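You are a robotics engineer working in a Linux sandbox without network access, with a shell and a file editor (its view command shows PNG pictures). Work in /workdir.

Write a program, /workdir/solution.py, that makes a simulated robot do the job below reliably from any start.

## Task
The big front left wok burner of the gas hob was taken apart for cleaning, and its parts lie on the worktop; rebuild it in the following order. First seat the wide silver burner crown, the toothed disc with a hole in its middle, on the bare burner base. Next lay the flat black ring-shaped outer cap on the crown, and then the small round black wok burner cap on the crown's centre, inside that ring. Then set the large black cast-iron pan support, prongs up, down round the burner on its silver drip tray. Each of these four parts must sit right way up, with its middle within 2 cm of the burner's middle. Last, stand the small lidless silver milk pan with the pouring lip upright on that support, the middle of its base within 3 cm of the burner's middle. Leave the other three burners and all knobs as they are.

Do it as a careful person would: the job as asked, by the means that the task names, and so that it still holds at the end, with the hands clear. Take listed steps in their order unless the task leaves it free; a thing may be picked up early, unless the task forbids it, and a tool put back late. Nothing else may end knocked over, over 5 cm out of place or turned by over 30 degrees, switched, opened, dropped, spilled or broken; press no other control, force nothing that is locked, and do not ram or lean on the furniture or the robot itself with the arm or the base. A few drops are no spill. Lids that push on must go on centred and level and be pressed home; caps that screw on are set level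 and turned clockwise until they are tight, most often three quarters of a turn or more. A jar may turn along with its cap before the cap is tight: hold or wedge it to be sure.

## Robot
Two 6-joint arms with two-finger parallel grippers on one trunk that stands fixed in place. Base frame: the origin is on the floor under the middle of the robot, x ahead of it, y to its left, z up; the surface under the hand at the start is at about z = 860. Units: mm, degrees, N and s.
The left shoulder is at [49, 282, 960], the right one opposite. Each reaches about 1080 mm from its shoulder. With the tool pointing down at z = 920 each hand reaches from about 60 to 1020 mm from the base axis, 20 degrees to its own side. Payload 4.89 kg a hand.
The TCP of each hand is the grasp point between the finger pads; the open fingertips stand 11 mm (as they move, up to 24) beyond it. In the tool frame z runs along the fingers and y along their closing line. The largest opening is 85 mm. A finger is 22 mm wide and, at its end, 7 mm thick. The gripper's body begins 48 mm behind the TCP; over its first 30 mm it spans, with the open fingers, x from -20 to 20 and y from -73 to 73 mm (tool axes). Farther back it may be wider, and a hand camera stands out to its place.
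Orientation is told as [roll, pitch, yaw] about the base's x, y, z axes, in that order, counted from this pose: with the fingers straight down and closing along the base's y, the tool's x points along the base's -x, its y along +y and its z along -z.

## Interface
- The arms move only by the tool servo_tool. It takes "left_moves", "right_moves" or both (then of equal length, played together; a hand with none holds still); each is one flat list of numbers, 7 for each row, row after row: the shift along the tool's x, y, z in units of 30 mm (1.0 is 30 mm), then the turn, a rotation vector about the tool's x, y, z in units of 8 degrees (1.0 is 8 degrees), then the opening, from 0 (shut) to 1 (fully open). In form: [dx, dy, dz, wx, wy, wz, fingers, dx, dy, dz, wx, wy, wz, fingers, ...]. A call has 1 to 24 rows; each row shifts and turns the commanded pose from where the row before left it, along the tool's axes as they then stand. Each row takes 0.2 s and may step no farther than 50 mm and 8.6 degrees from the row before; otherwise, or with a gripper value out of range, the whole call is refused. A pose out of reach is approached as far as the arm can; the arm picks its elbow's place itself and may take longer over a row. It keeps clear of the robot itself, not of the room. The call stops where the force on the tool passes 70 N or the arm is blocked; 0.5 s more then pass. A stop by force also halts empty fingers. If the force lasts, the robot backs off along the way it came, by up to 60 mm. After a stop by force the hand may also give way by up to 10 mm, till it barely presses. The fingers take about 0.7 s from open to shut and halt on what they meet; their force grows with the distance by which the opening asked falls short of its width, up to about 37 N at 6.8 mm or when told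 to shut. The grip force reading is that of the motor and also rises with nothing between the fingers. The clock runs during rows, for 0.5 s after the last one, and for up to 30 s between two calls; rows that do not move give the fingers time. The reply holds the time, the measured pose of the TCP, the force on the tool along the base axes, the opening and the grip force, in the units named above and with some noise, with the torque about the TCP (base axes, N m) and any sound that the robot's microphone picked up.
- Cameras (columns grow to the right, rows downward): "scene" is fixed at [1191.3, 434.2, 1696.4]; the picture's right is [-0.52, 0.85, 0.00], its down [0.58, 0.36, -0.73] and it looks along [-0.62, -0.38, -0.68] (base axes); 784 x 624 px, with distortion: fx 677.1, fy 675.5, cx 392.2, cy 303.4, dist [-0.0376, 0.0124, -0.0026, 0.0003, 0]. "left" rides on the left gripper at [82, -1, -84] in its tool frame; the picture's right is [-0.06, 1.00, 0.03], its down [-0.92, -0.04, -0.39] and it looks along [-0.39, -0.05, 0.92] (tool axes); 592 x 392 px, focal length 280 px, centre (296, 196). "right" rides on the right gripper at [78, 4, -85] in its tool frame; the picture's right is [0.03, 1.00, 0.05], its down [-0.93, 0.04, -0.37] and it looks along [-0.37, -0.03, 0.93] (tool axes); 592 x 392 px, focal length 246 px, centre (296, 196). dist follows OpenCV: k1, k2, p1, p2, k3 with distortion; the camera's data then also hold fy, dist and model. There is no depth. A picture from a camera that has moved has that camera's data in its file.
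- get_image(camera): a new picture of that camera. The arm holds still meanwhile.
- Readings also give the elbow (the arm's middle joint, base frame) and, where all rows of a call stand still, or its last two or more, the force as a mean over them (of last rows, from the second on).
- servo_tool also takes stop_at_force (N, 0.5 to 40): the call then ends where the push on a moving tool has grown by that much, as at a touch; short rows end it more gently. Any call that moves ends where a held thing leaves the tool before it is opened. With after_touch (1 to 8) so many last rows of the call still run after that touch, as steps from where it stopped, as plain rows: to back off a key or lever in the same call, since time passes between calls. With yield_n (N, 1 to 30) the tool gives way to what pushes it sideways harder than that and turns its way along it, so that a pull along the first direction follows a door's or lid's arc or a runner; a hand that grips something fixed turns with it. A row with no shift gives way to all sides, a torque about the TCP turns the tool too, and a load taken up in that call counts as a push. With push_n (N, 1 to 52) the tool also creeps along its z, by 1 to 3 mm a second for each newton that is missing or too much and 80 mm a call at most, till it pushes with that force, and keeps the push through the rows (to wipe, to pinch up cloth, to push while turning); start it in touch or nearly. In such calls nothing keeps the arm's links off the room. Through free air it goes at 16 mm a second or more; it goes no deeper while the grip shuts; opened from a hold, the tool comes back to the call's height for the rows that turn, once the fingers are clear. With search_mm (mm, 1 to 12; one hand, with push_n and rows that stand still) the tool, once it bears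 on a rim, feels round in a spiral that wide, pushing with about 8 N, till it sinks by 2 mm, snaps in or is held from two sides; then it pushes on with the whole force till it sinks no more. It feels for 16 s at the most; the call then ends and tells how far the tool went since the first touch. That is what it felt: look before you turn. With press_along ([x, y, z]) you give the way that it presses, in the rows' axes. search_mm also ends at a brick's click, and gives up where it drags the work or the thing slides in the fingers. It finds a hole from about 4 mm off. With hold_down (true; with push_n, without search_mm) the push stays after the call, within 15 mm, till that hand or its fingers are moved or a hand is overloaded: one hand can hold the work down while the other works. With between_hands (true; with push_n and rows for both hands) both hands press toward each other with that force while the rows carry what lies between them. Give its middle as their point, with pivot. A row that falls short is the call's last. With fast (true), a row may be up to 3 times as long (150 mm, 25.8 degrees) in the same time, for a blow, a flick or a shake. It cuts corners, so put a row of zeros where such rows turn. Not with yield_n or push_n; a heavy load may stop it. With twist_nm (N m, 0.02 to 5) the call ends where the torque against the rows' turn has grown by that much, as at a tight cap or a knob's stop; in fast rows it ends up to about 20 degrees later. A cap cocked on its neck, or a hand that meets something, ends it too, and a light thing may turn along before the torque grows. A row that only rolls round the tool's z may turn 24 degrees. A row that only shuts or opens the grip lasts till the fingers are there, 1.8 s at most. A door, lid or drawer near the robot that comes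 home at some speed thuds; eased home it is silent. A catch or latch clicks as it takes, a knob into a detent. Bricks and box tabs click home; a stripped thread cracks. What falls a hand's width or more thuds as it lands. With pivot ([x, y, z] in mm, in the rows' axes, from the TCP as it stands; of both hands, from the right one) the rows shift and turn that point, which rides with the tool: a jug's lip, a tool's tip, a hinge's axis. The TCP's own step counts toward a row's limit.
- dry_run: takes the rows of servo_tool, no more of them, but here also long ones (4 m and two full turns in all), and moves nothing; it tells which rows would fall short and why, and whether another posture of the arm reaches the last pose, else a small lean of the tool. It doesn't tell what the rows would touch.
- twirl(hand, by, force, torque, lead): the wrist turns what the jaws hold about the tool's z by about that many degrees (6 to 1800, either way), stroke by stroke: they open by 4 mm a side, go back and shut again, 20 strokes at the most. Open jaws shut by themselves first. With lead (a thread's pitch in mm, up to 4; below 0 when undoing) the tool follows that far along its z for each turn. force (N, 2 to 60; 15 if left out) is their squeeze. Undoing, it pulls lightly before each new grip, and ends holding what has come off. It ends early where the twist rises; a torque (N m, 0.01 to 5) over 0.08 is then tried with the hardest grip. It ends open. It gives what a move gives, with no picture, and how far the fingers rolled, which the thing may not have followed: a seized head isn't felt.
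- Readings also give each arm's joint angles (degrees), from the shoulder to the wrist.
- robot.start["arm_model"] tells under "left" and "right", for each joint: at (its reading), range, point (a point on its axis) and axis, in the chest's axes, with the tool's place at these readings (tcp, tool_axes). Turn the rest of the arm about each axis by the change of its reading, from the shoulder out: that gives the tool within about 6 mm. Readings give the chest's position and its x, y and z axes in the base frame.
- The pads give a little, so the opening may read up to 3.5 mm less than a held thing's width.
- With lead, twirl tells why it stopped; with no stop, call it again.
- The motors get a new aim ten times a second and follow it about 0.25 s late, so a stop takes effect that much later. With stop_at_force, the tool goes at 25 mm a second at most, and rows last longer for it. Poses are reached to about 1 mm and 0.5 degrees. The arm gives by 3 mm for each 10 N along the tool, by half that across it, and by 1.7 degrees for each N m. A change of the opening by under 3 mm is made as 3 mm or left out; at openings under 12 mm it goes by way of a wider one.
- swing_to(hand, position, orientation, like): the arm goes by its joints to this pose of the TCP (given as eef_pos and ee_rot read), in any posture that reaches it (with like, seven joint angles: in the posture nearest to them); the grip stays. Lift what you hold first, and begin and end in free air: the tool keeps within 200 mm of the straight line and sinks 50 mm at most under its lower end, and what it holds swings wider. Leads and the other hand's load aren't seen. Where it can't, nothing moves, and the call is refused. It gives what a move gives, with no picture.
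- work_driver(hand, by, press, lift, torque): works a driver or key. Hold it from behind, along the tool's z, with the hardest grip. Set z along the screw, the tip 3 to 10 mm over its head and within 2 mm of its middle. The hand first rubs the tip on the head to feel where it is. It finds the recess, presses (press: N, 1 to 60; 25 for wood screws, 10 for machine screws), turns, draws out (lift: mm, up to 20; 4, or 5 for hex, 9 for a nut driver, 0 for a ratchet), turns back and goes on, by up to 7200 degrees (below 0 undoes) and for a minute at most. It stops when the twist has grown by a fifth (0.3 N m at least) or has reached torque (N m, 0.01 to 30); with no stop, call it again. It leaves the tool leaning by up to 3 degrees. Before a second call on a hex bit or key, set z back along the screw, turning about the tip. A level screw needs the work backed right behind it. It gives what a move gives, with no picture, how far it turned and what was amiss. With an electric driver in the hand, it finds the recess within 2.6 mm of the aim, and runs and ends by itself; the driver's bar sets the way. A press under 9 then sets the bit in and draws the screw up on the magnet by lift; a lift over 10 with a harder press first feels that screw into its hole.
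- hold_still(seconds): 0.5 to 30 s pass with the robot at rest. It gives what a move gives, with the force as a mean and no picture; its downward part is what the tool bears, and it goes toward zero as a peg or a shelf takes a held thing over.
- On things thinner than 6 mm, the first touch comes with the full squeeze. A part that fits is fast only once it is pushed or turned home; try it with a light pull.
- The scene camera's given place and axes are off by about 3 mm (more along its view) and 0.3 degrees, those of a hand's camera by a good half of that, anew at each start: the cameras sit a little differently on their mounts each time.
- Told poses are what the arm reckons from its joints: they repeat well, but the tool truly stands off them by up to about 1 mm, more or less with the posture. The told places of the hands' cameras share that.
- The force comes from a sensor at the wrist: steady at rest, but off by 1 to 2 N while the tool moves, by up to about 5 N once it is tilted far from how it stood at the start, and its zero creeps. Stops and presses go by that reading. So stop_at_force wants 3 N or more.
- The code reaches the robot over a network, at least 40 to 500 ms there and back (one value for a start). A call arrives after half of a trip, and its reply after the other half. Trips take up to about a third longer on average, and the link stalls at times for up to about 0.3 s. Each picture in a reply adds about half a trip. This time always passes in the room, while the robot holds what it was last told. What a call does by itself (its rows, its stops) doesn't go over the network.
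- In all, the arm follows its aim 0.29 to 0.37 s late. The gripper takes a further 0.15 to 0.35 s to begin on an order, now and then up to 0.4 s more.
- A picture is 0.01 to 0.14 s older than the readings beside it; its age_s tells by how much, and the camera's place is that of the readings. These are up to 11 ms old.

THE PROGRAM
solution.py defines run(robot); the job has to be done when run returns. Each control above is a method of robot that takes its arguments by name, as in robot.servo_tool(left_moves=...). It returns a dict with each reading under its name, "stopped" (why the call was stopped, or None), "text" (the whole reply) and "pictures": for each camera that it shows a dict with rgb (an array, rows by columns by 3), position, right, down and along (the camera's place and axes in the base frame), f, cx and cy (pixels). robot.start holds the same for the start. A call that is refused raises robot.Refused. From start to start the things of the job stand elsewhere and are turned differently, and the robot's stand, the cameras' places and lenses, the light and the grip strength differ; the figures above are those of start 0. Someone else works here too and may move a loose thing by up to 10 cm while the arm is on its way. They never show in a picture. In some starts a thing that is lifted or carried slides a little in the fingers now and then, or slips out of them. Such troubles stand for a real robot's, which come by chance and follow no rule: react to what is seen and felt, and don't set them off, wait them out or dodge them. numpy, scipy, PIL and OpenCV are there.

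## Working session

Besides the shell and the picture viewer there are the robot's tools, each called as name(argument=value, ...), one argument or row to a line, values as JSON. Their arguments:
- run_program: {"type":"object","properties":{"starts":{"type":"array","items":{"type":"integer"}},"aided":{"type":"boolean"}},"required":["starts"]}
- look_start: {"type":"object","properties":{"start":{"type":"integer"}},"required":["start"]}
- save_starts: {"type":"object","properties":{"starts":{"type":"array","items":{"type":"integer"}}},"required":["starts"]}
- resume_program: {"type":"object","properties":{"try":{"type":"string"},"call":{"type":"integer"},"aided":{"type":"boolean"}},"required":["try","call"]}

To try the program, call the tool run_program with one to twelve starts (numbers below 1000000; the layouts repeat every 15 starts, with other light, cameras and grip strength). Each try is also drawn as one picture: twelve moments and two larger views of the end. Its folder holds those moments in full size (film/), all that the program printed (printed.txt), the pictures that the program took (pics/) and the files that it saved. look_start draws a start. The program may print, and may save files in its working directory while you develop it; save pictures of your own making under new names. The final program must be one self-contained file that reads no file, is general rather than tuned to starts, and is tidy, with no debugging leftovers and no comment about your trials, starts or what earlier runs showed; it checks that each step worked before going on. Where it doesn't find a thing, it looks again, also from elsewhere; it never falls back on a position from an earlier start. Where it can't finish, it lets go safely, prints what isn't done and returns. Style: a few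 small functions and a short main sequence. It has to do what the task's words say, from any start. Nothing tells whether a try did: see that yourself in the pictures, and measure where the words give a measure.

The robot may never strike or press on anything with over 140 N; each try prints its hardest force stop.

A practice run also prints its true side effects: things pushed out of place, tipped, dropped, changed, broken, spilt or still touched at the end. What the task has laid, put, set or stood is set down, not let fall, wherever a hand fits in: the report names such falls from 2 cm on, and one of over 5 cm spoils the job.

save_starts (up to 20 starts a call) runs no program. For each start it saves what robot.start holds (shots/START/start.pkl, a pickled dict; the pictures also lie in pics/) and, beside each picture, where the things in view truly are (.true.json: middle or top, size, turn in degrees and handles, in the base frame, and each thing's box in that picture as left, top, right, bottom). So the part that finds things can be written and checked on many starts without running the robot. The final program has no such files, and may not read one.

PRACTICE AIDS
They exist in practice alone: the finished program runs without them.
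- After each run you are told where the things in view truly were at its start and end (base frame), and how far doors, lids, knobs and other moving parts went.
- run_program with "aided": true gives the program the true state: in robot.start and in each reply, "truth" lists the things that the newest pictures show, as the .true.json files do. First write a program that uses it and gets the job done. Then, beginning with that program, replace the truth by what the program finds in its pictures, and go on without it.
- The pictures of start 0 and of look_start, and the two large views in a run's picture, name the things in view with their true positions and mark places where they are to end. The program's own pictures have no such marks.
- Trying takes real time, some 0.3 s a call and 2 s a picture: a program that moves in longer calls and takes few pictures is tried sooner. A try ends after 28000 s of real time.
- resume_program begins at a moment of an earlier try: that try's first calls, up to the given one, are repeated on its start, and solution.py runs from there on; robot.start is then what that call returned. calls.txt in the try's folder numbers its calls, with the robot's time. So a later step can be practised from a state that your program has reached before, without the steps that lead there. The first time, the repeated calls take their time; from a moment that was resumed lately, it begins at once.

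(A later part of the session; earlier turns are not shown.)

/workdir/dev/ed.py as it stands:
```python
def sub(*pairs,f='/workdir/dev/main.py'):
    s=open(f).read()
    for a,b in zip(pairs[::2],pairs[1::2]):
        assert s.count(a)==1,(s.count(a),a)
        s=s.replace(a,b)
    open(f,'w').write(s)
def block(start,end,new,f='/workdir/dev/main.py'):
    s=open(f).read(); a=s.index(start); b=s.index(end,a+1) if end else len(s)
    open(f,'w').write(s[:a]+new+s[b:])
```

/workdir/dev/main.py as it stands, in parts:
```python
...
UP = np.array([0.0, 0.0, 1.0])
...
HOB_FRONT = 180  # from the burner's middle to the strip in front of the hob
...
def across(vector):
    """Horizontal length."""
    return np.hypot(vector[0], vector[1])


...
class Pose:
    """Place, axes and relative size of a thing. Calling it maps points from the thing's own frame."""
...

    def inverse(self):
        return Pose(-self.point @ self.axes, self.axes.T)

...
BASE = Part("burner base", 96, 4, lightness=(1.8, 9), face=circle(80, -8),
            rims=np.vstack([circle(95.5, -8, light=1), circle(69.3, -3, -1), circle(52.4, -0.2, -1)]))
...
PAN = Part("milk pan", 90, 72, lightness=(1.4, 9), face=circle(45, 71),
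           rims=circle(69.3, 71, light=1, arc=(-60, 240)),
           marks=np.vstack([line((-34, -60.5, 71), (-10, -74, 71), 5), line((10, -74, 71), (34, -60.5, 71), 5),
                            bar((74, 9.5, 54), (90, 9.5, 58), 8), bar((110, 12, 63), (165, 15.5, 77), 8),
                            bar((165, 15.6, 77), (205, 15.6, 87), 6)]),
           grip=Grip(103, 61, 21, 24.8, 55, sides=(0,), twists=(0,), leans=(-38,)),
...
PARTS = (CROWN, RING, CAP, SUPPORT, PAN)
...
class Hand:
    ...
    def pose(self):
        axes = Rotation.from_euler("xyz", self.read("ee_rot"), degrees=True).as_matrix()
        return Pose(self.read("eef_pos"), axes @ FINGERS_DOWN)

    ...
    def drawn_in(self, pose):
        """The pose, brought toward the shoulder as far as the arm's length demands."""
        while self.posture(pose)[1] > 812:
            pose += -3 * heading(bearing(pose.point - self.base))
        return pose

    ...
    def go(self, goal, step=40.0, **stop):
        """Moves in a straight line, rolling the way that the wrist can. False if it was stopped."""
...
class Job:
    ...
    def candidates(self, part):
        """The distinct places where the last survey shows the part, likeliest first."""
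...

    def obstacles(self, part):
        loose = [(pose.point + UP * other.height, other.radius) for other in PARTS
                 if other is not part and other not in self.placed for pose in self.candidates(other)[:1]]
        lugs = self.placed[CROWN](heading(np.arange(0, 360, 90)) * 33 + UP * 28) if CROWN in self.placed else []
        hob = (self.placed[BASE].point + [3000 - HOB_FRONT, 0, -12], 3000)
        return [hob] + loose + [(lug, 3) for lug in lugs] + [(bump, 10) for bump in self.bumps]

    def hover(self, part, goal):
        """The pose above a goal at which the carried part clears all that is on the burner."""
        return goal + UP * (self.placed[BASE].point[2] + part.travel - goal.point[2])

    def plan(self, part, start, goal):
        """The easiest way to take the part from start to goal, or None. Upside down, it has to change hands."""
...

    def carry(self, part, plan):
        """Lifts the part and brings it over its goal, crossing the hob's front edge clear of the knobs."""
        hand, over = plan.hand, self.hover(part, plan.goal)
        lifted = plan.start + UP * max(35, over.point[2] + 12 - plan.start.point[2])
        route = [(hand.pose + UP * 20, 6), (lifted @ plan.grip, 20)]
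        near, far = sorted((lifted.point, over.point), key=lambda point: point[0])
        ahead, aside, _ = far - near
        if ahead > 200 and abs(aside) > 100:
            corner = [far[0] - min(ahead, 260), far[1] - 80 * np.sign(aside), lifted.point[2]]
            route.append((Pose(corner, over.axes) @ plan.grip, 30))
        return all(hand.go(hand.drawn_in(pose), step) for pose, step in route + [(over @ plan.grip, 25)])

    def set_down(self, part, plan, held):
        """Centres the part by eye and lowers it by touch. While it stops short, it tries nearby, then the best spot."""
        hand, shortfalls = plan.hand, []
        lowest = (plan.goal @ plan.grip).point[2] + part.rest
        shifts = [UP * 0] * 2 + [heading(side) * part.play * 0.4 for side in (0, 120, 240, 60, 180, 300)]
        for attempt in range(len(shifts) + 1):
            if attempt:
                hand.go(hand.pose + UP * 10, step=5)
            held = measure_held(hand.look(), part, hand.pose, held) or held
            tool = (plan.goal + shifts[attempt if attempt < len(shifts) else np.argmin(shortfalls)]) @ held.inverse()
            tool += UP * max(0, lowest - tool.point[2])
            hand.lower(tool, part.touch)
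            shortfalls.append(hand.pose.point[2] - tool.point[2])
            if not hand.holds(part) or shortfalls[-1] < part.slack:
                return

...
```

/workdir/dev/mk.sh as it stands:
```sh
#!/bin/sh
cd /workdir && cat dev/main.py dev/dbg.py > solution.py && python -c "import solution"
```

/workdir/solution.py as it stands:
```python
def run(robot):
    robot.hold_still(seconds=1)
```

```bash
cd /workdir/dev
python - <<'E'
from ed import *
block('    def carry(self, part, plan):','    def set_down','''    def route(self, part, plan):
        """The part's way to above its goal. It crosses the hob's edge in front of the burner, clear of the knobs.

        On the way there it stays as low as the other parts allow, so that it has not far to fall.
        """
        start, over = plan.start, self.hover(part, plan.goal)
        high = max(start.point[2] + 35, over.point[2] + 12)
        near, far = sorted((start.point, over.point), key=lambda point: point[0])
        if far[0] - near[0] < HOB_FRONT + 20:
            return [start.at(high), over]
        corner = Pose([far[0] - HOB_FRONT - part.radius, np.clip(near[1], far[1] - 80, far[1] + 80), high], over.axes)
        way = np.linspace(start.point, corner.point, 30)
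        low = max([start.point[2] + 35] + [top[2] + 25 for top, radius in self.loose_parts(part)
                                           if across((way - top).T).min() < radius + part.radius + 40])
        if part is PAN and start.axes[:, 0] @ over.axes[:, 0] < 0.3:  # its handle swings round over the hob
            low = high
        return [start.at(low), corner.at(low), corner, over]

    def carry(self, part, plan):
        """Lifts the part gently and brings it over its goal. False if it was lost or stopped on the way."""
        hand = plan.hand
        return (hand.go(hand.pose + UP * 20, step=6)
                and all(hand.go(hand.drawn_in(pose @ plan.grip), step=25) for pose in self.route(part, plan)))

''')
block('    def obstacles(self, part):','        lugs =','''    def loose_parts(self, part):
        """The tops and radii of the other parts that still lie about."""
        return [(pose.point + UP * other.height, other.radius) for other in PARTS
                if other is not part and other not in self.placed for pose in self.candidates(other)[:1]]

    def obstacles(self, part):
''')
sub('[hob] + loose +','[hob] + self.loose_parts(part) +',
'''    def inverse(self):''','''    def at(self, height):
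        return self + UP * (height - self.point[2])

    def inverse(self):''',
'return goal + UP * (self.placed[BASE].point[2] + part.travel - goal.point[2])','return goal.at(self.placed[BASE].point[2] + part.travel)',
'''        if part is PAN and start.axes[:, 0] @ over.axes[:, 0] < 0.3:  # its handle swings round over the hob
''','''        if far is start.point or part is PAN and start.axes[:, 0] @ over.axes[:, 0] < 0.3:  # the hob is in the way
''')
E
awk 'length>120{print FILENAME": "FNR}' main.py; sh mk.sh
```

```text
(no output)
```

run_program(
  starts=[97,64,25],
  aided=true,
)

```text
start 97: the program ran to its end; ended at 715 s after 387 calls; force stops 0; side effects: none; picture: runs/037_start97/film.png
truly, at the start (base frame, mm): wok burner crown middle [480.0, 138.0, 870.0], turned 126.0 degrees; wok burner base top [867.0, 243.0, 926.0], turned -85.0 degrees; ring-shaped outer burner cap middle [495.0, -23.0, 858.0], turned -68.0 degrees; wok burner head top [480.0, 138.0, 875.0], turned 126.0 degrees; wok burner cap middle [553.0, -149.0, 860.0], turned 149.0 degrees; large pan support middle [560.0, 404.0, 884.0], turned 164.0 degrees; wok burner drip tray top [867.0, 243.0, 914.0], turned -85.0 degrees; milk pan middle [654.0, -437.0, 905.0], turned -70.0 degrees; wok burner top [560.0, 404.0, 912.0], turned 165.0 degrees; battery middle [765.0, 428.0, 886.0], turned -128.0 degrees; battery middle [765.0, 517.0, 886.0], turned -102.0 degrees; battery drawer middle [780.0, 248.0, 872.0], slid to 0.0 (shut 0.0, open 82.0); back right burner knob middle [801.0, -47.0, 935.0], turned to 0.0 degrees (shut 0.0, open 180.0); small burner knob middle [806.0, -108.0, 935.0], turned to 0.0 degrees (shut 0.0, open 180.0); back left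 burner knob middle [796.0, 13.0, 935.0], turned to 0.0 degrees (shut 0.0, open 180.0); back right burner knob top middle [801.0, -47.0, 922.0], slid to -0.0 (shut 0.0, open 3.0)
truly, at the end (base frame, mm): wok burner crown middle [867.0, 244.0, 940.0], turned 130.0 degrees; wok burner base top [867.0, 243.0, 926.0], turned -85.0 degrees; ring-shaped outer burner cap middle [867.0, 243.0, 945.0], turned -22.0 degrees; wok burner head top [867.0, 244.0, 945.0], turned 130.0 degrees; large pan support middle [867.0, 242.0, 941.0], turned -135.0 degrees; milk pan middle [837.0, 174.0, 1018.0], turned -110.0 degrees; wok burner top [867.0, 242.0, 969.0], turned -134.0 degrees; sponge middle [497.0, 678.0, 872.0]; measuring jug middle [591.0, -749.0, 928.0], turned -119.0 degrees
truly, parts that move: battery drawer slides from 0 (shut) to 82 (open) mm: 0 at the start, 0 to 0 on the way, 0 at the end; back right burner knob turns from 0 (shut) to 180 (open) degrees: 0 at the start, 0 to 0 on the way, 0 at the end; small burner knob turns from 0 (shut) to 180 (open) degrees: 0 at the start, 0 to 0 on the way, 0 at the end; back left burner knob turns from 0 (shut) to 180 (open) degrees: 0 at the start, 0 to 0 on the way, 0 at the end; back right burner knob top slides from 0 (shut) to 3 (open) mm: -0 at the start, -0 to -0 on the way, -0 at the end; small burner knob top slides from 0 (shut) to 3 (open) mm: -0 at the start, -0 to -0 on the way, -0 at the end; back left burner knob top slides from 0 (shut) to 3 (open) mm: -0 at the start, -0 to -0 on the way, -0 at the end; wok burner knob turns from 0 (shut) to 180 (open) degrees: 0 at the start, 0 to 0 on the way, 0 at the end
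end 715.4 s, 112 pictures

start 64: the program ran to its end; ended at 555 s after 311 calls; force stops 0; side effects: none; picture: runs/037_start64/film.png
truly, at the start (base frame, mm): wok burner crown middle [517.0, 190.0, 876.0], turned -84.0 degrees; wok burner base top [855.0, 219.0, 931.0], turned -88.0 degrees; ring-shaped outer burner cap middle [573.0, 10.0, 864.0], turned 128.0 degrees; wok burner head top [517.0, 190.0, 881.0], turned -84.0 degrees; wok burner cap middle [439.0, -218.0, 866.0], turned 66.0 degrees; large pan support middle [563.0, 377.0, 889.0], turned -178.0 degrees; wok burner drip tray top [855.0, 219.0, 919.0], turned -88.0 degrees; milk pan middle [498.0, -467.0, 911.0], turned -71.0 degrees; wok burner top [563.0, 377.0, 917.0], turned -177.0 degrees; small burner knob middle [774.0, -129.0, 940.0], turned to 0.0 degrees (shut 0.0, open 180.0); back right burner knob middle [772.0, -68.0, 940.0], turned to 0.0 degrees (shut 0.0, open 180.0); wok burner knob middle [769.0, 54.0, 940.0], turned to 0.0 degrees (shut 0.0, open 180.0); small burner knob top middle [774.0, -129.0, 927.0], slid to -0.0 (shut 0.0, open 3.0); back right burner knob top middle [772.0, -68.0, 927.0], slid to -0.0 (shut 0.0, open 3.0); back left burner knob middle [771.0, -7.0, 940.0], turned to 0.0 degrees (shut 0.0, open 180.0); battery drawer middle [768.0, 229.0, 878.0], slid to 0.0 (shut 0.0, open 82.0)
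truly, at the end (base frame, mm): wok burner crown middle [854.0, 218.0, 946.0], turned -111.0 degrees; ring-shaped outer burner cap middle [855.0, 218.0, 951.0], turned -172.0 degrees; wok burner head top [854.0, 218.0, 951.0], turned -111.0 degrees; large pan support middle [855.0, 219.0, 947.0], turned 155.0 degrees; milk pan middle [838.0, 147.0, 1024.0], turned -100.0 degrees; wok burner top [855.0, 219.0, 975.0], turned 156.0 degrees; measuring jug middle [508.0, -715.0, 934.0], turned -126.0 degrees
truly, parts that move: small burner knob turns from 0 (shut) to 180 (open) degrees: 0 at the start, 0 to 0 on the way, 0 at the end; back right burner knob turns from 0 (shut) to 180 (open) degrees: 0 at the start, 0 to 0 on the way, 0 at the end; wok burner knob turns from 0 (shut) to 180 (open) degrees: 0 at the start, 0 to 0 on the way, 0 at the end; small burner knob top slides from 0 (shut) to 3 (open) mm: -0 at the start, -0 to -0 on the way, -0 at the end; back right burner knob top slides from 0 (shut) to 3 (open) mm: -0 at the start, -0 to -0 on the way, -0 at the end; back left burner knob turns from 0 (shut) to 180 (open) degrees: 0 at the start, 0 to 0 on the way, 0 at the end; battery drawer slides from 0 (shut) to 82 (open) mm: 0 at the start, 0 to 0 on the way, 0 at the end; back left burner knob top slides from 0 (shut) to 3 (open) mm: -0 at the start, -0 to -0 on the way, -0 at the end
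end 555.3 s, 94 pictures

start 25: the program ran to its end; ended at 557 s after 251 calls; force stops 0; side effects: none; picture: runs/037_start25/film.png
truly, at the start (base frame, mm): wok burner crown middle [577.0, 17.0, 879.0], turned 112.0 degrees; wok burner base top [909.0, 54.0, 935.0], turned -95.0 degrees; ring-shaped outer burner cap middle [584.0, -138.0, 867.0], turned 96.0 degrees; wok burner head top [577.0, 17.0, 885.0], turned 112.0 degrees; wok burner cap middle [469.0, -322.0, 869.0], turned -156.0 degrees; large pan support middle [658.0, 369.0, 893.0], turned -10.0 degrees; wok burner drip tray top [909.0, 54.0, 923.0], turned -95.0 degrees; milk pan middle [597.0, -529.0, 914.0], turned -80.0 degrees; wok burner top [658.0, 369.0, 920.0], turned -9.0 degrees; battery middle [827.0, 274.0, 896.0], turned -133.0 degrees; small burner knob middle [787.0, -281.0, 944.0], turned to 0.0 degrees (shut 0.0, open 180.0); back right burner knob middle [793.0, -221.0, 944.0], turned to 0.0 degrees (shut 0.0, open 180.0); small burner knob top middle [787.0, -281.0, 931.0], slid to -0.0 (shut 0.0, open 3.0); battery drawer middle [824.0, 74.0, 881.0], slid to 0.0 (shut 0.0, open 82.0); back right burner knob top middle [793.0, -221.0, 931.0], slid to -0.0 (shut 0.0, open 3.0); back left burner knob middle [798.0, -160.0, 944.0], turned to 0.0 degrees (shut 0.0, open 180.0)
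truly, at the end (base frame, mm): wok burner crown middle [909.0, 53.0, 949.0], turned 138.0 degrees; wok burner base top [909.0, 54.0, 935.0], turned -95.0 degrees; ring-shaped outer burner cap middle [909.0, 54.0, 954.0], turned 159.0 degrees; wok burner head top [909.0, 53.0, 955.0], turned 138.0 degrees; wok burner cap middle [909.0, 53.0, 959.0], turned -105.0 degrees; large pan support middle [910.0, 53.0, 951.0], turned -35.0 degrees; wok burner drip tray top [909.0, 54.0, 923.0], turned -95.0 degrees; milk pan middle [894.0, -16.0, 1028.0], turned -100.0 degrees; wok burner top [910.0, 53.0, 978.0], turned -34.0 degrees; sponge middle [643.0, 600.0, 881.0]
truly, parts that move: small burner knob turns from 0 (shut) to 180 (open) degrees: 0 at the start, 0 to 0 on the way, 0 at the end; back right burner knob turns from 0 (shut) to 180 (open) degrees: 0 at the start, 0 to 0 on the way, 0 at the end; small burner knob top slides from 0 (shut) to 3 (open) mm: -0 at the start, -0 to -0 on the way, -0 at the end; battery drawer slides from 0 (shut) to 82 (open) mm: 0 at the start, 0 to 0 on the way, 0 at the end; back right burner knob top slides from 0 (shut) to 3 (open) mm: -0 at the start, -0 to -0 on the way, -0 at the end; back left burner knob turns from 0 (shut) to 180 (open) degrees: 0 at the start, 0 to 0 on the way, 0 at the end; back left burner knob top slides from 0 (shut) to 3 (open) mm: -0 at the start, -0 to -0 on the way, -0 at the end; wok burner knob turns from 0 (shut) to 180 (open) degrees: 0 at the start, 0 to 0 on the way, 0 at the end
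end 556.8 s, 73 pictures
```

```bash
cd /workdir/dev && python dig.py 037 | sed -E 's/(herr|err|low)\([^)]*\) ?//g'; grep -h -A3 "left the tool" ../runs/037*/log.txt | grep "left the tool\|measure" | sed -E 's/the held thing.*commanded.{0,3}\[/[/; s/size.*TRUE/TRUE/' | cut -c1-150
```

```text
start25 Pl10 -0.2 crown | Pl10 SLIP MISS(v21 0.24) crown | Pl10 notake MISS(v35 0.18) crown | Pl10 slid(11,10°) -4.5 ring | Pl15 1.3 centre | Pl5 0.5 pan | PR slid(12,5°) 4.2 milk |
start64 P slid(3,1°) -0.1 crown | P 3.1 -0.5 ring | P SLIP MISS(v29 0.33) ring | P SLIP MISS(v44 0.26) ring | P 0.0 centre | P SLIP P SLIP MISS(v70 0.31) centre | P 0.2 pan | PR 5.4 milk |
start97 P SLIP P -0.2 crown | P SLIP MISS(v25 0.20) crown | P -2.0 ring | P SLIP MISS(v47 0.28) ring | P SLIP MISS(v62 0.20) ring | PR SLIP MISS(v77 0.26) ring | PR -1.6 centre | P SLIP P slid(2,3°) -0.2 pan | PR -1.8 milk |
  144      stop row 7 (left hand): [640.8  -8.9 925.5] F [-0.3 -0.1 -1. ] gap 12.4
  158  measure v21 ring cap None sh 0.24 | TRUE [618.  -91.  864.9] tilt 0 yaw 121.0
  180      stop row 13 (left hand): [588.9  38.7 919.8] F [-0.3  0.1 -0.2] gap 48.4
  192  measure v29 centre cap None sh 0.33 | TRUE [549.  -32.  861.5] tilt 0 yaw 109.0
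  260      stop row 6 (left hand): [608.3  74.8 918.9] F [-0.2  0.2  0.1] gap 48.4
  273  measure v44 centre cap None sh 0.26 | TRUE [582.   32.  861.5] tilt 0 yaw 126.0
  302  measure v53 centre cap [581.8  31.8 861.9] tilt 0.3 yaw -0 TRUE [582.   32.  861.5] tilt 0 yaw 126.0
  374      stop row 5 (left hand): [506.4 430.1 942.2] F [ 0.   0.5 -0.1] gap 46.0
  381  measure v66 pan support [563.1 377.6 861.9] tilt 0.1 yaw 137 TRUE [564.  378.  861.2] tilt 0 yaw -178.0
  401      stop row 5 (left hand): [542.5 371.3 957.8] F [ 0.   0.2 -0.4] gap 46.0
  408  measure v70 pan support None sh 0.31 | TRUE [569.  298.  864.2] tilt 1 yaw 155.0
  440  measure v79 pan support [569.4 298.4 863.8] tilt 1.3 yaw 110 TRUE [569.  298.  864.2] tilt 1 yaw 155.0
   62      stop row 5 (left hand): [492.2 172.4 905.3] F [-0.2  0.4 -0.5] gap 25.1
   68  measure v14 crown [481.2 146.2 855.4] tilt 0.3 yaw 129 TRUE [481.  146.  855.8] tilt 0 yaw 124.0
  145      stop row 9 (left hand): [596.1  80.4 914.8] F [ 0.3 -0.1 -0.4] gap 12.1
  158  measure v25 ring cap None sh 0.20 | TRUE [570.   83.  855.9] tilt 0 yaw -52.0
  187  measure v34 ring cap [570.4  83.1 854.7] tilt 0.3 yaw 0 TRUE [570.   83.  855.9] tilt 0 yaw -52.0
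  276      stop row 8 (left hand): [610.   23.7 913.1] F [-0.5  0.   0.4] gap 48.4
  289  measure v47 centre cap None sh 0.28 | TRUE [591.  -19.  855.5] tilt 0 yaw 163.0
  357      stop row 5 (left hand): [ 656.3  163.6 1003.8] F [-0.8  0.1 -0.4] gap 48.4
  369  measure v62 centre cap None sh 0.20 | TRUE [643.  145.  855.5] tilt 180 yaw 116.0
  398  measure v71 centre cap [643.2 144.8 865.7] tilt 179.2 yaw 0 TRUE [643.  145.  855.5] tilt 180 yaw 116.0
  435      stop row 18 (right hand): [ 592.6   24.4 1140.4] F [1.3 0.7 4.2] gap 48.0
  455  measure v77 centre cap None sh 0.26 | TRUE [530.  182.  855.5] tilt 180 yaw 61.0
  600      stop row 4 (left hand): [573.5 408.  951.6] F [ 0.2  1.2 -0.3] gap 45.3
  606  measure v99 pan support [546.3 393.8 855.4] tilt 2.0 yaw 119 TRUE [547.  394.  855.2] tilt 0 yaw 166.0
```

```bash
cd /workdir/dev && cp main.py main_v9.py && sed -n 1,400p main.py
```

```text
"""Rebuilds the wok burner (crown, ring cap, centre cap, pan support) and stands the milk pan on it.

Things are found and measured by fitting models of their edges to the hand cameras' pictures.
Each one is measured again in the hand, lowered by touch and checked by eye before the next is fetched.
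Units: mm, degrees, N.
"""
import itertools
from dataclasses import dataclass, field

import cv2
import numpy as np
from scipy.spatial.transform import Rotation

UP = np.array([0.0, 0.0, 1.0])
FINGERS_DOWN = np.diag([-1.0, 1.0, -1.0])
FULLY_OPEN = 85.0
SQUEEZE = 12  # how far under a part's width the fingers are told to shut
BURNER_HEIGHT = 70  # top of the burner base above the worktop
HOB_FRONT = 180  # from the burner's middle to the strip in front of the hob


class Unfinished(Exception):
    """The job cannot go on."""


# ---------------------------------------------------------------- geometry

def heading(degrees):
    angle = np.radians(degrees)
    return np.stack([np.cos(angle), np.sin(angle), 0 * angle], -1)


def bearing(vector):
    return np.degrees(np.arctan2(vector[1], vector[0]))


def across(vector):
    """Horizontal length."""
    return np.hypot(vector[0], vector[1])


def turn(vector):
    return Rotation.from_rotvec(vector, degrees=True).as_matrix()


def turn_vector(axes):
    return Rotation.from_matrix(axes).as_rotvec(degrees=True)


def grid(spans, pitches):
    """All shifts within the given spans along x, y and z."""
    return np.stack(np.meshgrid(*(np.arange(-s, s + 0.1, p) for s, p in zip(spans, pitches))), -1).reshape(-1, 3)


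class Pose:
    """Place, axes and relative size of a thing. Calling it maps points from the thing's own frame."""

    def __init__(self, point=(0, 0, 0), axes=np.eye(3), size=1.0):
        self.point, self.axes, self.size = np.array(point, float), axes, size

    def __call__(self, points):
        return self.size * np.asarray(points) @ self.axes.T + self.point

    def __matmul__(self, other):
        return Pose(self.axes @ other.point + self.point, self.axes @ other.axes, other.size)

    def __add__(self, shift):
        return Pose(self.point + shift, self.axes, self.size)

    def at(self, height):
        return self + UP * (height - self.point[2])

    def inverse(self):
        return Pose(-self.point @ self.axes, self.axes.T)

    def turned(self, vector):
        return Pose(self.point, self.axes @ turn(vector), self.size)

    def changed(self, by):
        """Shifted, turned and resized (in percent) by these seven numbers."""
        return Pose(self.point + by[:3], self.axes @ turn(by[3:6]), self.size + by[6] / 100)

    @property
    def tilt(self):
        return np.degrees(np.arctan2(across(self.axes[:, 2]), self.axes[2, 2]))


# ---------------------------------------------------------------- models
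# An edge is a row of: point, direction, the side it shows to (zero: all) and 1 if it is lighter inside.

def circle(radius, height, shows=0, light=0, arc=(0, 360)):
    out = heading(np.arange(*arc, 4.0))
    return np.c_[out * radius + UP * height, np.cross(UP, out), out * shows, np.full(len(out), light)]


def line(start, end, count, shows=(0, 0, 0), light=0):
    way = np.subtract(end, start) / np.linalg.norm(np.subtract(end, start))
    return np.c_[np.linspace(start, end, count + 2)[1:-1], np.tile([*way, *shows, light], (count, 1))]


def bar(start, end, count, shows=(0, 0, 0)):
    """Both flanks of something that runs outward along x."""
    return np.vstack([line(np.multiply(start, [1, s, 1]), np.multiply(end, [1, s, 1]), count, shows) for s in (1, -1)])


def fourfold(edges):
    turned = [(edges[:, :9].reshape(-1, 3) @ turn(UP * angle)).reshape(-1, 9) for angle in (0, 90, 180, 270)]
    return np.c_[np.vstack(turned), np.tile(edges[:, 9], 4)]


def finger_strip(y):
    """The light flank of an open finger, in the tool frame."""
    corners = [(10.5, y - 2.65, -26.4), (10.5, y + 2.65, -26.4), (10.5, y + 2.65, 8.2), (10.5, y - 2.65, 8.2)]
    return np.vstack([line(corners[i - 1], corners[i], 8, light=1) for i in range(4)])


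def finger_length(gap):
    """How far the fingertips stand beyond the TCP."""
    return np.interp(gap, [12, 24, 35, 45, 60, 70, 85], [24.2, 23.8, 22.9, 21.7, 18.8, 16.2, 10.7])


@dataclass(frozen=True)
class Grip:
    radius: float  # the point between the pads: out from the part's middle
    height: float  # and above its foot
    depth: float  # how far the fingertips reach past that point
    width: float
    opening: float
    sides: tuple = tuple(range(0, 360, 15))
    twists: tuple = (90, -90)
    leans: tuple = tuple(range(-30, 31, 5))
    corner: float = 0  # leaning pads hold a thin part toward their lower corner, by this much a degree
    feel: float = 0  # how much farther the fingers go down to feel for the surface under it

    def tool(self, twist, lean, size):
        """The tool's pose in the part's frame."""
        axes = turn(UP * twist) @ turn([0, -lean, 0]) @ FINGERS_DOWN
        pad = [lean * self.corner, 0, finger_length(self.width) - self.depth]
        return Pose(size * np.array([self.radius, 0, self.height]) - axes @ pad, axes)

    def overturned(self, pose):
        """The part's pose, turned upside down about the level of the grip."""
        return pose @ Pose(2 * self.height * UP, turn([180, 0, 0]), pose.size)


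@dataclass(frozen=True, eq=False)
class Part:
    name: str
    radius: float
    height: float
    rims: np.ndarray  # its round edges
    face: np.ndarray  # where its colour shows
    lightness: tuple  # the range of that colour, relative to the dark worktop
    marks: np.ndarray = field(default_factory=lambda: np.zeros((0, 10)))  # the edges that tell its turn
    underside: np.ndarray = None  # the edges that it shows when it lies upside down
    grip: Grip = None
    seat: float = 0  # its foot above the burner base when in place
    travel: float = 44  # and when carried over the burner, with room to sag in the fingers
    rest: float = 0  # the fingers meet the crown this far before it is seated
    touch: float = 4  # the force at which it has arrived
    slack: float = 2.5  # how far above its seat that may be
    play: float = 3  # how far off its seat's middle it may be seen
    rise: float = 3  # and its rim off its height

    @property
    def edges(self):
        return np.vstack([self.rims, self.marks])


FINGERS = np.vstack([finger_strip(47), finger_strip(-47)])
BASE = Part("burner base", 96, 4, lightness=(1.8, 9), face=circle(80, -8),
            rims=np.vstack([circle(95.5, -8, light=1), circle(69.3, -3, -1), circle(52.4, -0.2, -1)]))
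CROWN = Part("crown", 56, 28, lightness=(1.8, 9), face=circle(42, 12),
             rims=np.vstack([circle(55.5, 18.5), circle(18.6, 24), circle(29.9, 24, -1)]),
             marks=fourfold(np.vstack([bar((30.5, 2.1, 27), (35.5, 2.1, 27), 3, shows=(-1, 0, 0)),
                                       line((35, -2, 27), (35, 2, 27), 3, shows=(-1, 0, 0))])),
             grip=Grip(36.5, 15, 8, 37.5, 58, twists=(-90,)),  # this twist keeps a finger off the igniter
             touch=5, rise=4.2)
RING = Part("ring cap", 60, 5, lightness=(0, 3), face=circle(48, 4),
            rims=np.vstack([circle(59.1, -0.4, 1), circle(59.1, 3.4, -1), circle(37, 3.9)]),
            underside=np.vstack([circle(60, 2.3, 1), circle(60, 4.2, -1), circle(36.4, 4.2)]),
            grip=Grip(47.3, 2, 1.3, 24.5, 42, corner=0.35, feel=5), seat=17, rest=7)
CAP = Part("centre cap", 30, 9, lightness=(0, 2.45), face=circle(24, 8), rims=circle(30, 6.5),
           underside=np.vstack([circle(30, 6.5), circle(16.8, 11)]),
           grip=Grip(0, 6, 2.7, 59.7, 73, corner=0.15), seat=20, rest=1.2)
SUPPORT = Part("pan support", 106, 56, lightness=(0, 2.45), face=circle(83, 14),
               rims=np.vstack([circle(93, 9.3, 1), circle(92.8, 12, -1), circle(73, 14.6)]),
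               marks=fourfold(bar((49, 3, 55.6), (106, 3, 55.6), 10)),
               grip=Grip(77.5, 50, 9, 57.5, 78, sides=(0, 90, 180, 270)),
               seat=-12, travel=52, touch=9, slack=3, play=5, rise=3.5)
PAN = Part("milk pan", 90, 72, lightness=(1.4, 9), face=circle(45, 71),
           rims=circle(69.3, 71, light=1, arc=(-60, 240)),
           marks=np.vstack([line((-34, -60.5, 71), (-10, -74, 71), 5), line((10, -74, 71), (34, -60.5, 71), 5),
                            bar((74, 9.5, 54), (90, 9.5, 58), 8), bar((110, 12, 63), (165, 15.5, 77), 8),
                            bar((165, 15.6, 77), (205, 15.6, 87), 6)]),
           grip=Grip(103, 61, 21, 24.8, 55, sides=(0,), twists=(0,), leans=(-38,)),
           seat=43.5, travel=80, touch=7, slack=7, play=12, rise=9)
PARTS = (CROWN, RING, CAP, SUPPORT, PAN)


# ---------------------------------------------------------------- seeing

def sample(image, pixels, how=cv2.INTER_LINEAR):
    values = cv2.remap(image, np.float32(pixels).reshape(len(pixels), -1, 2), None, how)
    return values.reshape(pixels.shape[:-1] + image.shape[2:])


class View:
    """A picture from a hand camera, with the means to compare edge models with it."""

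    def __init__(self, picture):
        self.eye = np.array(picture["position"], float)
        self.axes = np.array([picture[name] for name in ("right", "down", "along")])
        self.focal, self.middle = picture["f"], np.array([picture["cx"], picture["cy"]]) - 0.5
        self.grey = cv2.GaussianBlur(np.float32(picture["rgb"]).mean(2), (0, 0), 0.7)
        self.clear = np.ones_like(self.grey)
        rows, columns = np.indices(self.grey.shape)
        dx, dy = (cv2.Sobel(self.grey, cv2.CV_32F, i, 1 - i, scale=1 / 8) for i in (1, 0))
        dz = -(dx * (columns - self.middle[0]) + dy * (rows - self.middle[1])) / self.focal
        slope = np.dstack([dx, dy, dz]) @ (self.axes @ [1, 1j, 0])
        grain = slope ** 2 / (abs(slope) ** 2 + 9)  # edge direction in the level plane, as a doubled angle
        self.grain = cv2.GaussianBlur(np.float32(np.dstack([grain.real, grain.imag])), (0, 0), 0.7)

    def project(self, points):
        seen = (points - self.eye) @ self.axes.T
        return self.middle + self.focal * seen[..., :2] / np.maximum(seen[..., 2:], 1)

    def hide_fingers(self, tool, gap):
        tip, pad = finger_length(gap), gap / 2
        sections = [(12, pad + 9, tip + 2), (13, pad + 11, tip - 36), (16, pad + 24, tip - 42), (22, 75, -62)]
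        for side, first in itertools.product((1, -1), range(3)):
            corners = [(s * x, side * y, z) for x, outer, z in sections[first:first + 2]
                       for y in (pad - 1, outer) for s in (1, -1)]
            cv2.fillConvexPoly(self.clear, cv2.convexHull(np.int32(self.project(tool(corners)))), 0)
        self.grain *= self.clear[..., None]

    def facing(self, edges, pose):
        return edges[np.sum(edges[:, 6:9] @ pose.axes.T * (self.eye - pose(edges[:, :3])), 1) >= 0]

    def agreement(self, edges, pose, shifts=np.zeros((1, 3))):
        """For each shift of the pose, how well the picture's edges run along the model's (at most 1)."""
        edges = self.facing(edges, pose)
        grain = -(edges[:, 3:6] @ pose.axes.T @ [1, 1j, 0]) ** 2
        weights, points = np.c_[grain.real, grain.imag].ravel() / len(edges), pose(edges[:, :3])
        return np.concatenate([sample(self.grain, self.project(points + some[:, None])).reshape(len(some), -1) @ weights
                               for some in np.array_split(shifts, len(shifts) // 1000 + 1)])

    def match(self, edges, pose, reach):
        """The model's edge points in view, their normals, the miss to the picture's edges and how clear those are."""
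        edges = self.facing(edges, pose)
        pixels = self.project(pose(edges[:, :3]))
        along = self.project(pose(edges[:, :3] + edges[:, 3:6])) - pixels
        along /= np.linalg.norm(along, axis=1, keepdims=True) + 1e-9
        normals = along[:, ::-1] * [-1, 1]
        steps = np.arange(-2 * reach - 1, 2 * reach + 1.1, 0.25)
        spots = pixels[:, None] + steps[:, None] * normals[:, None]
        grey = np.mean([sample(self.grey, spots + k * along[:, None], cv2.INTER_CUBIC) for k in (-1.5, 0, 1.5)], 0)
        fall = (grey[:, :-4] - grey[:, 4:]) * (sample(self.clear, spots)[:, 2:-2] > 0.99)
        fall = np.where(edges[:, 9:], np.maximum(fall, 0), abs(fall))
        peaks = fall[:, 1:-1] * (fall[:, 1:-1] > fall[:, :-2]) * (fall[:, 1:-1] >= fall[:, 2:])
        best = np.argmax(peaks * np.exp(-0.5 * (steps[3:-3] / reach) ** 2), 1)
        power = peaks[np.arange(len(best)), best] ** 2
        shown = sample(self.clear, pixels) > 0.99
        return edges[shown, :3], normals[shown], steps[3:-3][best][shown], (power / (power + 9))[shown]

    def shows_colour(self, part, pose):
        """Whether the picture is as light or as dark there as this part."""
        pixels = self.project(pose(part.face[:, :3]))
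        grey = sample(self.grey, pixels)[sample(self.clear, pixels) > 0.99]
        if len(grey) < 10:
            return False
        lightness = np.median(grey) / np.percentile(self.grey[self.clear > 0], 35)
        return part.lightness[0] < lightness < part.lightness[1]


def fit(views, edges, guess, doubt, reaches=(3, 2, 1.5, 1, 1)):
    """Refines a pose, given its doubt in place, tilt, yaw and size. Also gives the share of edges confirmed."""
    stiffness = (np.repeat(doubt, [3, 2, 1, 1]) + 1e-6) ** -2
    change = np.zeros(7)
    for reach in reaches:
        pose, nudged = guess.changed(change), [guess.changed(change + 0.01 * d) for d in np.eye(7)]
        terms, shares = [], []
        for view in views:
            points, normals, miss, clarity = view.match(edges, pose, reach)
            moves = np.array([view.project(other(points)) for other in nudged]) - view.project(pose(points))
            terms.append((np.sum(moves * normals, 2).T / 0.01, miss, clarity))
            shares.append(clarity @ (abs(miss) < 0.8) / max(len(miss), len(edges) / 4))
        slopes, miss, clarity = map(np.concatenate, zip(*terms))
        step = np.zeros(7)
        for width in (2 * reach, reach, reach / 2, reach / 2):
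            weighted = slopes.T * clarity / (1 + ((miss - slopes @ step) / width) ** 2) ** 2
            step = np.linalg.solve(weighted @ slopes + np.diag(stiffness), weighted @ miss - stiffness * change)
        change += step
    return guess.changed(change), min(shares)


def best_guesses(views, edges, guesses, shifts=np.zeros((1, 3))):
    """The guesses, each moved by the shift that suits it most, best first."""
    scores = np.array([sum(view.agreement(edges, guess, shifts) for view in views) for guess in guesses])
    return [guesses[i] + shifts[scores[i].argmax()] for i in np.argsort(-scores.max(1))]


def sightings(views, part, heights):
    """Places between these heights where at least two of the views show the part, likeliest first."""
    found = []
    for view in views:
        middle = view.eye + view.axes[2] * (np.mean(heights) - view.eye[2]) / view.axes[2, 2] - [50, 0, 0]
        shifts = grid((230, 400, np.ptp(heights) / 2), (4, 4, 28))
        scores, pixels = view.agreement(part.rims[::3], Pose(middle), shifts), view.project(middle + shifts)
        for _ in range(4):
            best = scores.argmax()
            scores[np.linalg.norm(pixels - pixels[best], axis=1) < 20] = -1
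            pose = fit([view], part.rims, Pose(middle + shifts[best]), (20, 2, 0, 0))[0]
            marks = [other.agreement(part.rims, pose, grid((8, 8, 0), (2, 2, 1))).max() * other.shows_colour(part, pose)
                     for other in views]
            found.append((sorted(marks)[-2], pose))
    return [pose for mark, pose in sorted(found, key=lambda item: -item[0]) if mark > 0.3]


def likely_turns(views, part, pose):
    """The pose at the best yaw within each sixth of a turn, best first."""
    if not len(part.marks):
        return [pose]
    sectors = [[pose.turned(UP * yaw) for yaw in range(first, first + 60)] for first in range(0, 360, 60)]
    return best_guesses(views, part.marks, [best_guesses(views, part.marks, poses)[0] for poses in sectors])


def likeliest(fits):
    """The best confirmed of these fits; in a near tie, the first."""
    return max(fits, key=lambda item: item[1] + 0.06 * (item is fits[0]))


def evidence(views, edges, pose):
    return len(edges) * sum(view.agreement(edges, pose)[0] for view in views)


def measure(views, part, guess, size_doubt):
    """The part's pose in close views, or None if they do not show it near the guess.

    Without a doubt in size, the guess is where the part was set down, and most likely nearly right.
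    """
    leaning = [guess.turned(heading(side) * tilt) for side in range(0, 360, 60) for tilt in (12, 24)]
    others = best_guesses(views, part.rims[::3], [guess] + leaning, grid((24, 24, 20), (2, 2, 4)))[:3]
    near = best_guesses(views, part.rims, [guess], grid((6, 6, 0), (1, 1, 1)))[0]
    fits = []
    for pose in [guess if size_doubt else near] + others:
        tilt_doubt = 1 if pose is near else 10
        pose = fit(views, part.edges, pose, (10, tilt_doubt, 0, size_doubt))[0]
        fits.append(likeliest([fit(views, part.edges, turned, (10, tilt_doubt, 2, size_doubt), (1.5, 1, 1))
                               for turned in likely_turns(views, part, pose)]))
    pose, share = likeliest(fits)
    if part.underside is not None:
        other, other_share = fit(views, part.underside, pose, (3, 3, 0, size_doubt))
        if evidence(views, part.underside, other) * other_share > 1.3 * evidence(views, part.edges, pose) * share:
            pose, share = part.grip.overturned(other), other_share
    sure = share > 0.53 and abs(pose.size - 1) < 0.07 and any(view.shows_colour(part, pose) for view in views)
    return pose if sure else None


def measure_held(view, part, tool, held):
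    """The part's pose in the tool frame, allowing for its having slid or swung between the pads; or None."""
    swung = [tool @ Pose(axes=turn(angles)) @ held for angles in grid((4, 18, 0), (2, 3, 1))]
    guesses = best_guesses([view], part.edges[::2], swung, grid((12, 0, 6), (0.75, 1, 1.5)) @ tool.axes.T)[:4]
    fits = [fit([view], part.edges, guess, (3, 1.5, 2, 0), (4, 3, 2, 1.5, 1, 1)) for guess in [tool @ held, *guesses]]
    pose, share = likeliest(fits)
    return tool.inverse() @ pose if share > 0.45 else None


# ---------------------------------------------------------------- moving

class Hand:
    def __init__(self, robot, side):
        self.robot, self.side, self.state = robot, side, robot.start
        self.base = np.add(robot.start["arm_model"][side]["point"][0], robot.start["chest position"])
        self.home = Pose([380, 560 * np.sign(self.base[1]), 1230], FINGERS_DOWN)
        self.opening = FULLY_OPEN
        self.camera_errors = []

    def read(self, name):
        return np.array(self.state[f"{self.side}_{name}"])

    @property
    def pose(self):
        axes = Rotation.from_euler("xyz", self.read("ee_rot"), degrees=True).as_matrix()
        return Pose(self.read("eef_pos"), axes @ FINGERS_DOWN)

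    def squeezes(self):
        return self.read("finger_gap") > self.opening + 4

    def holds(self, part):
        return self.squeezes() and self.read("finger_force") > 8 and abs(self.read("finger_gap") - part.grip.width) < 6

    def posture(self, pose):
        """The bearing of the arm's plane, its stretch and the wrist's roll at this pose."""
        wrist = pose.point - 242 * pose.axes[:, 2] - self.base
        plane = bearing(wrist) + np.sign(self.base[1]) * np.degrees(np.arcsin(min(1, 134 / across(wrist))))
        link = np.cross(pose.axes[:, 2], heading(plane + 90))
        link /= np.linalg.norm(link)
        forearm = wrist - 100 * link
        return plane, np.hypot(forearm @ heading(plane), forearm[2]), bearing(-link @ pose.axes)
```

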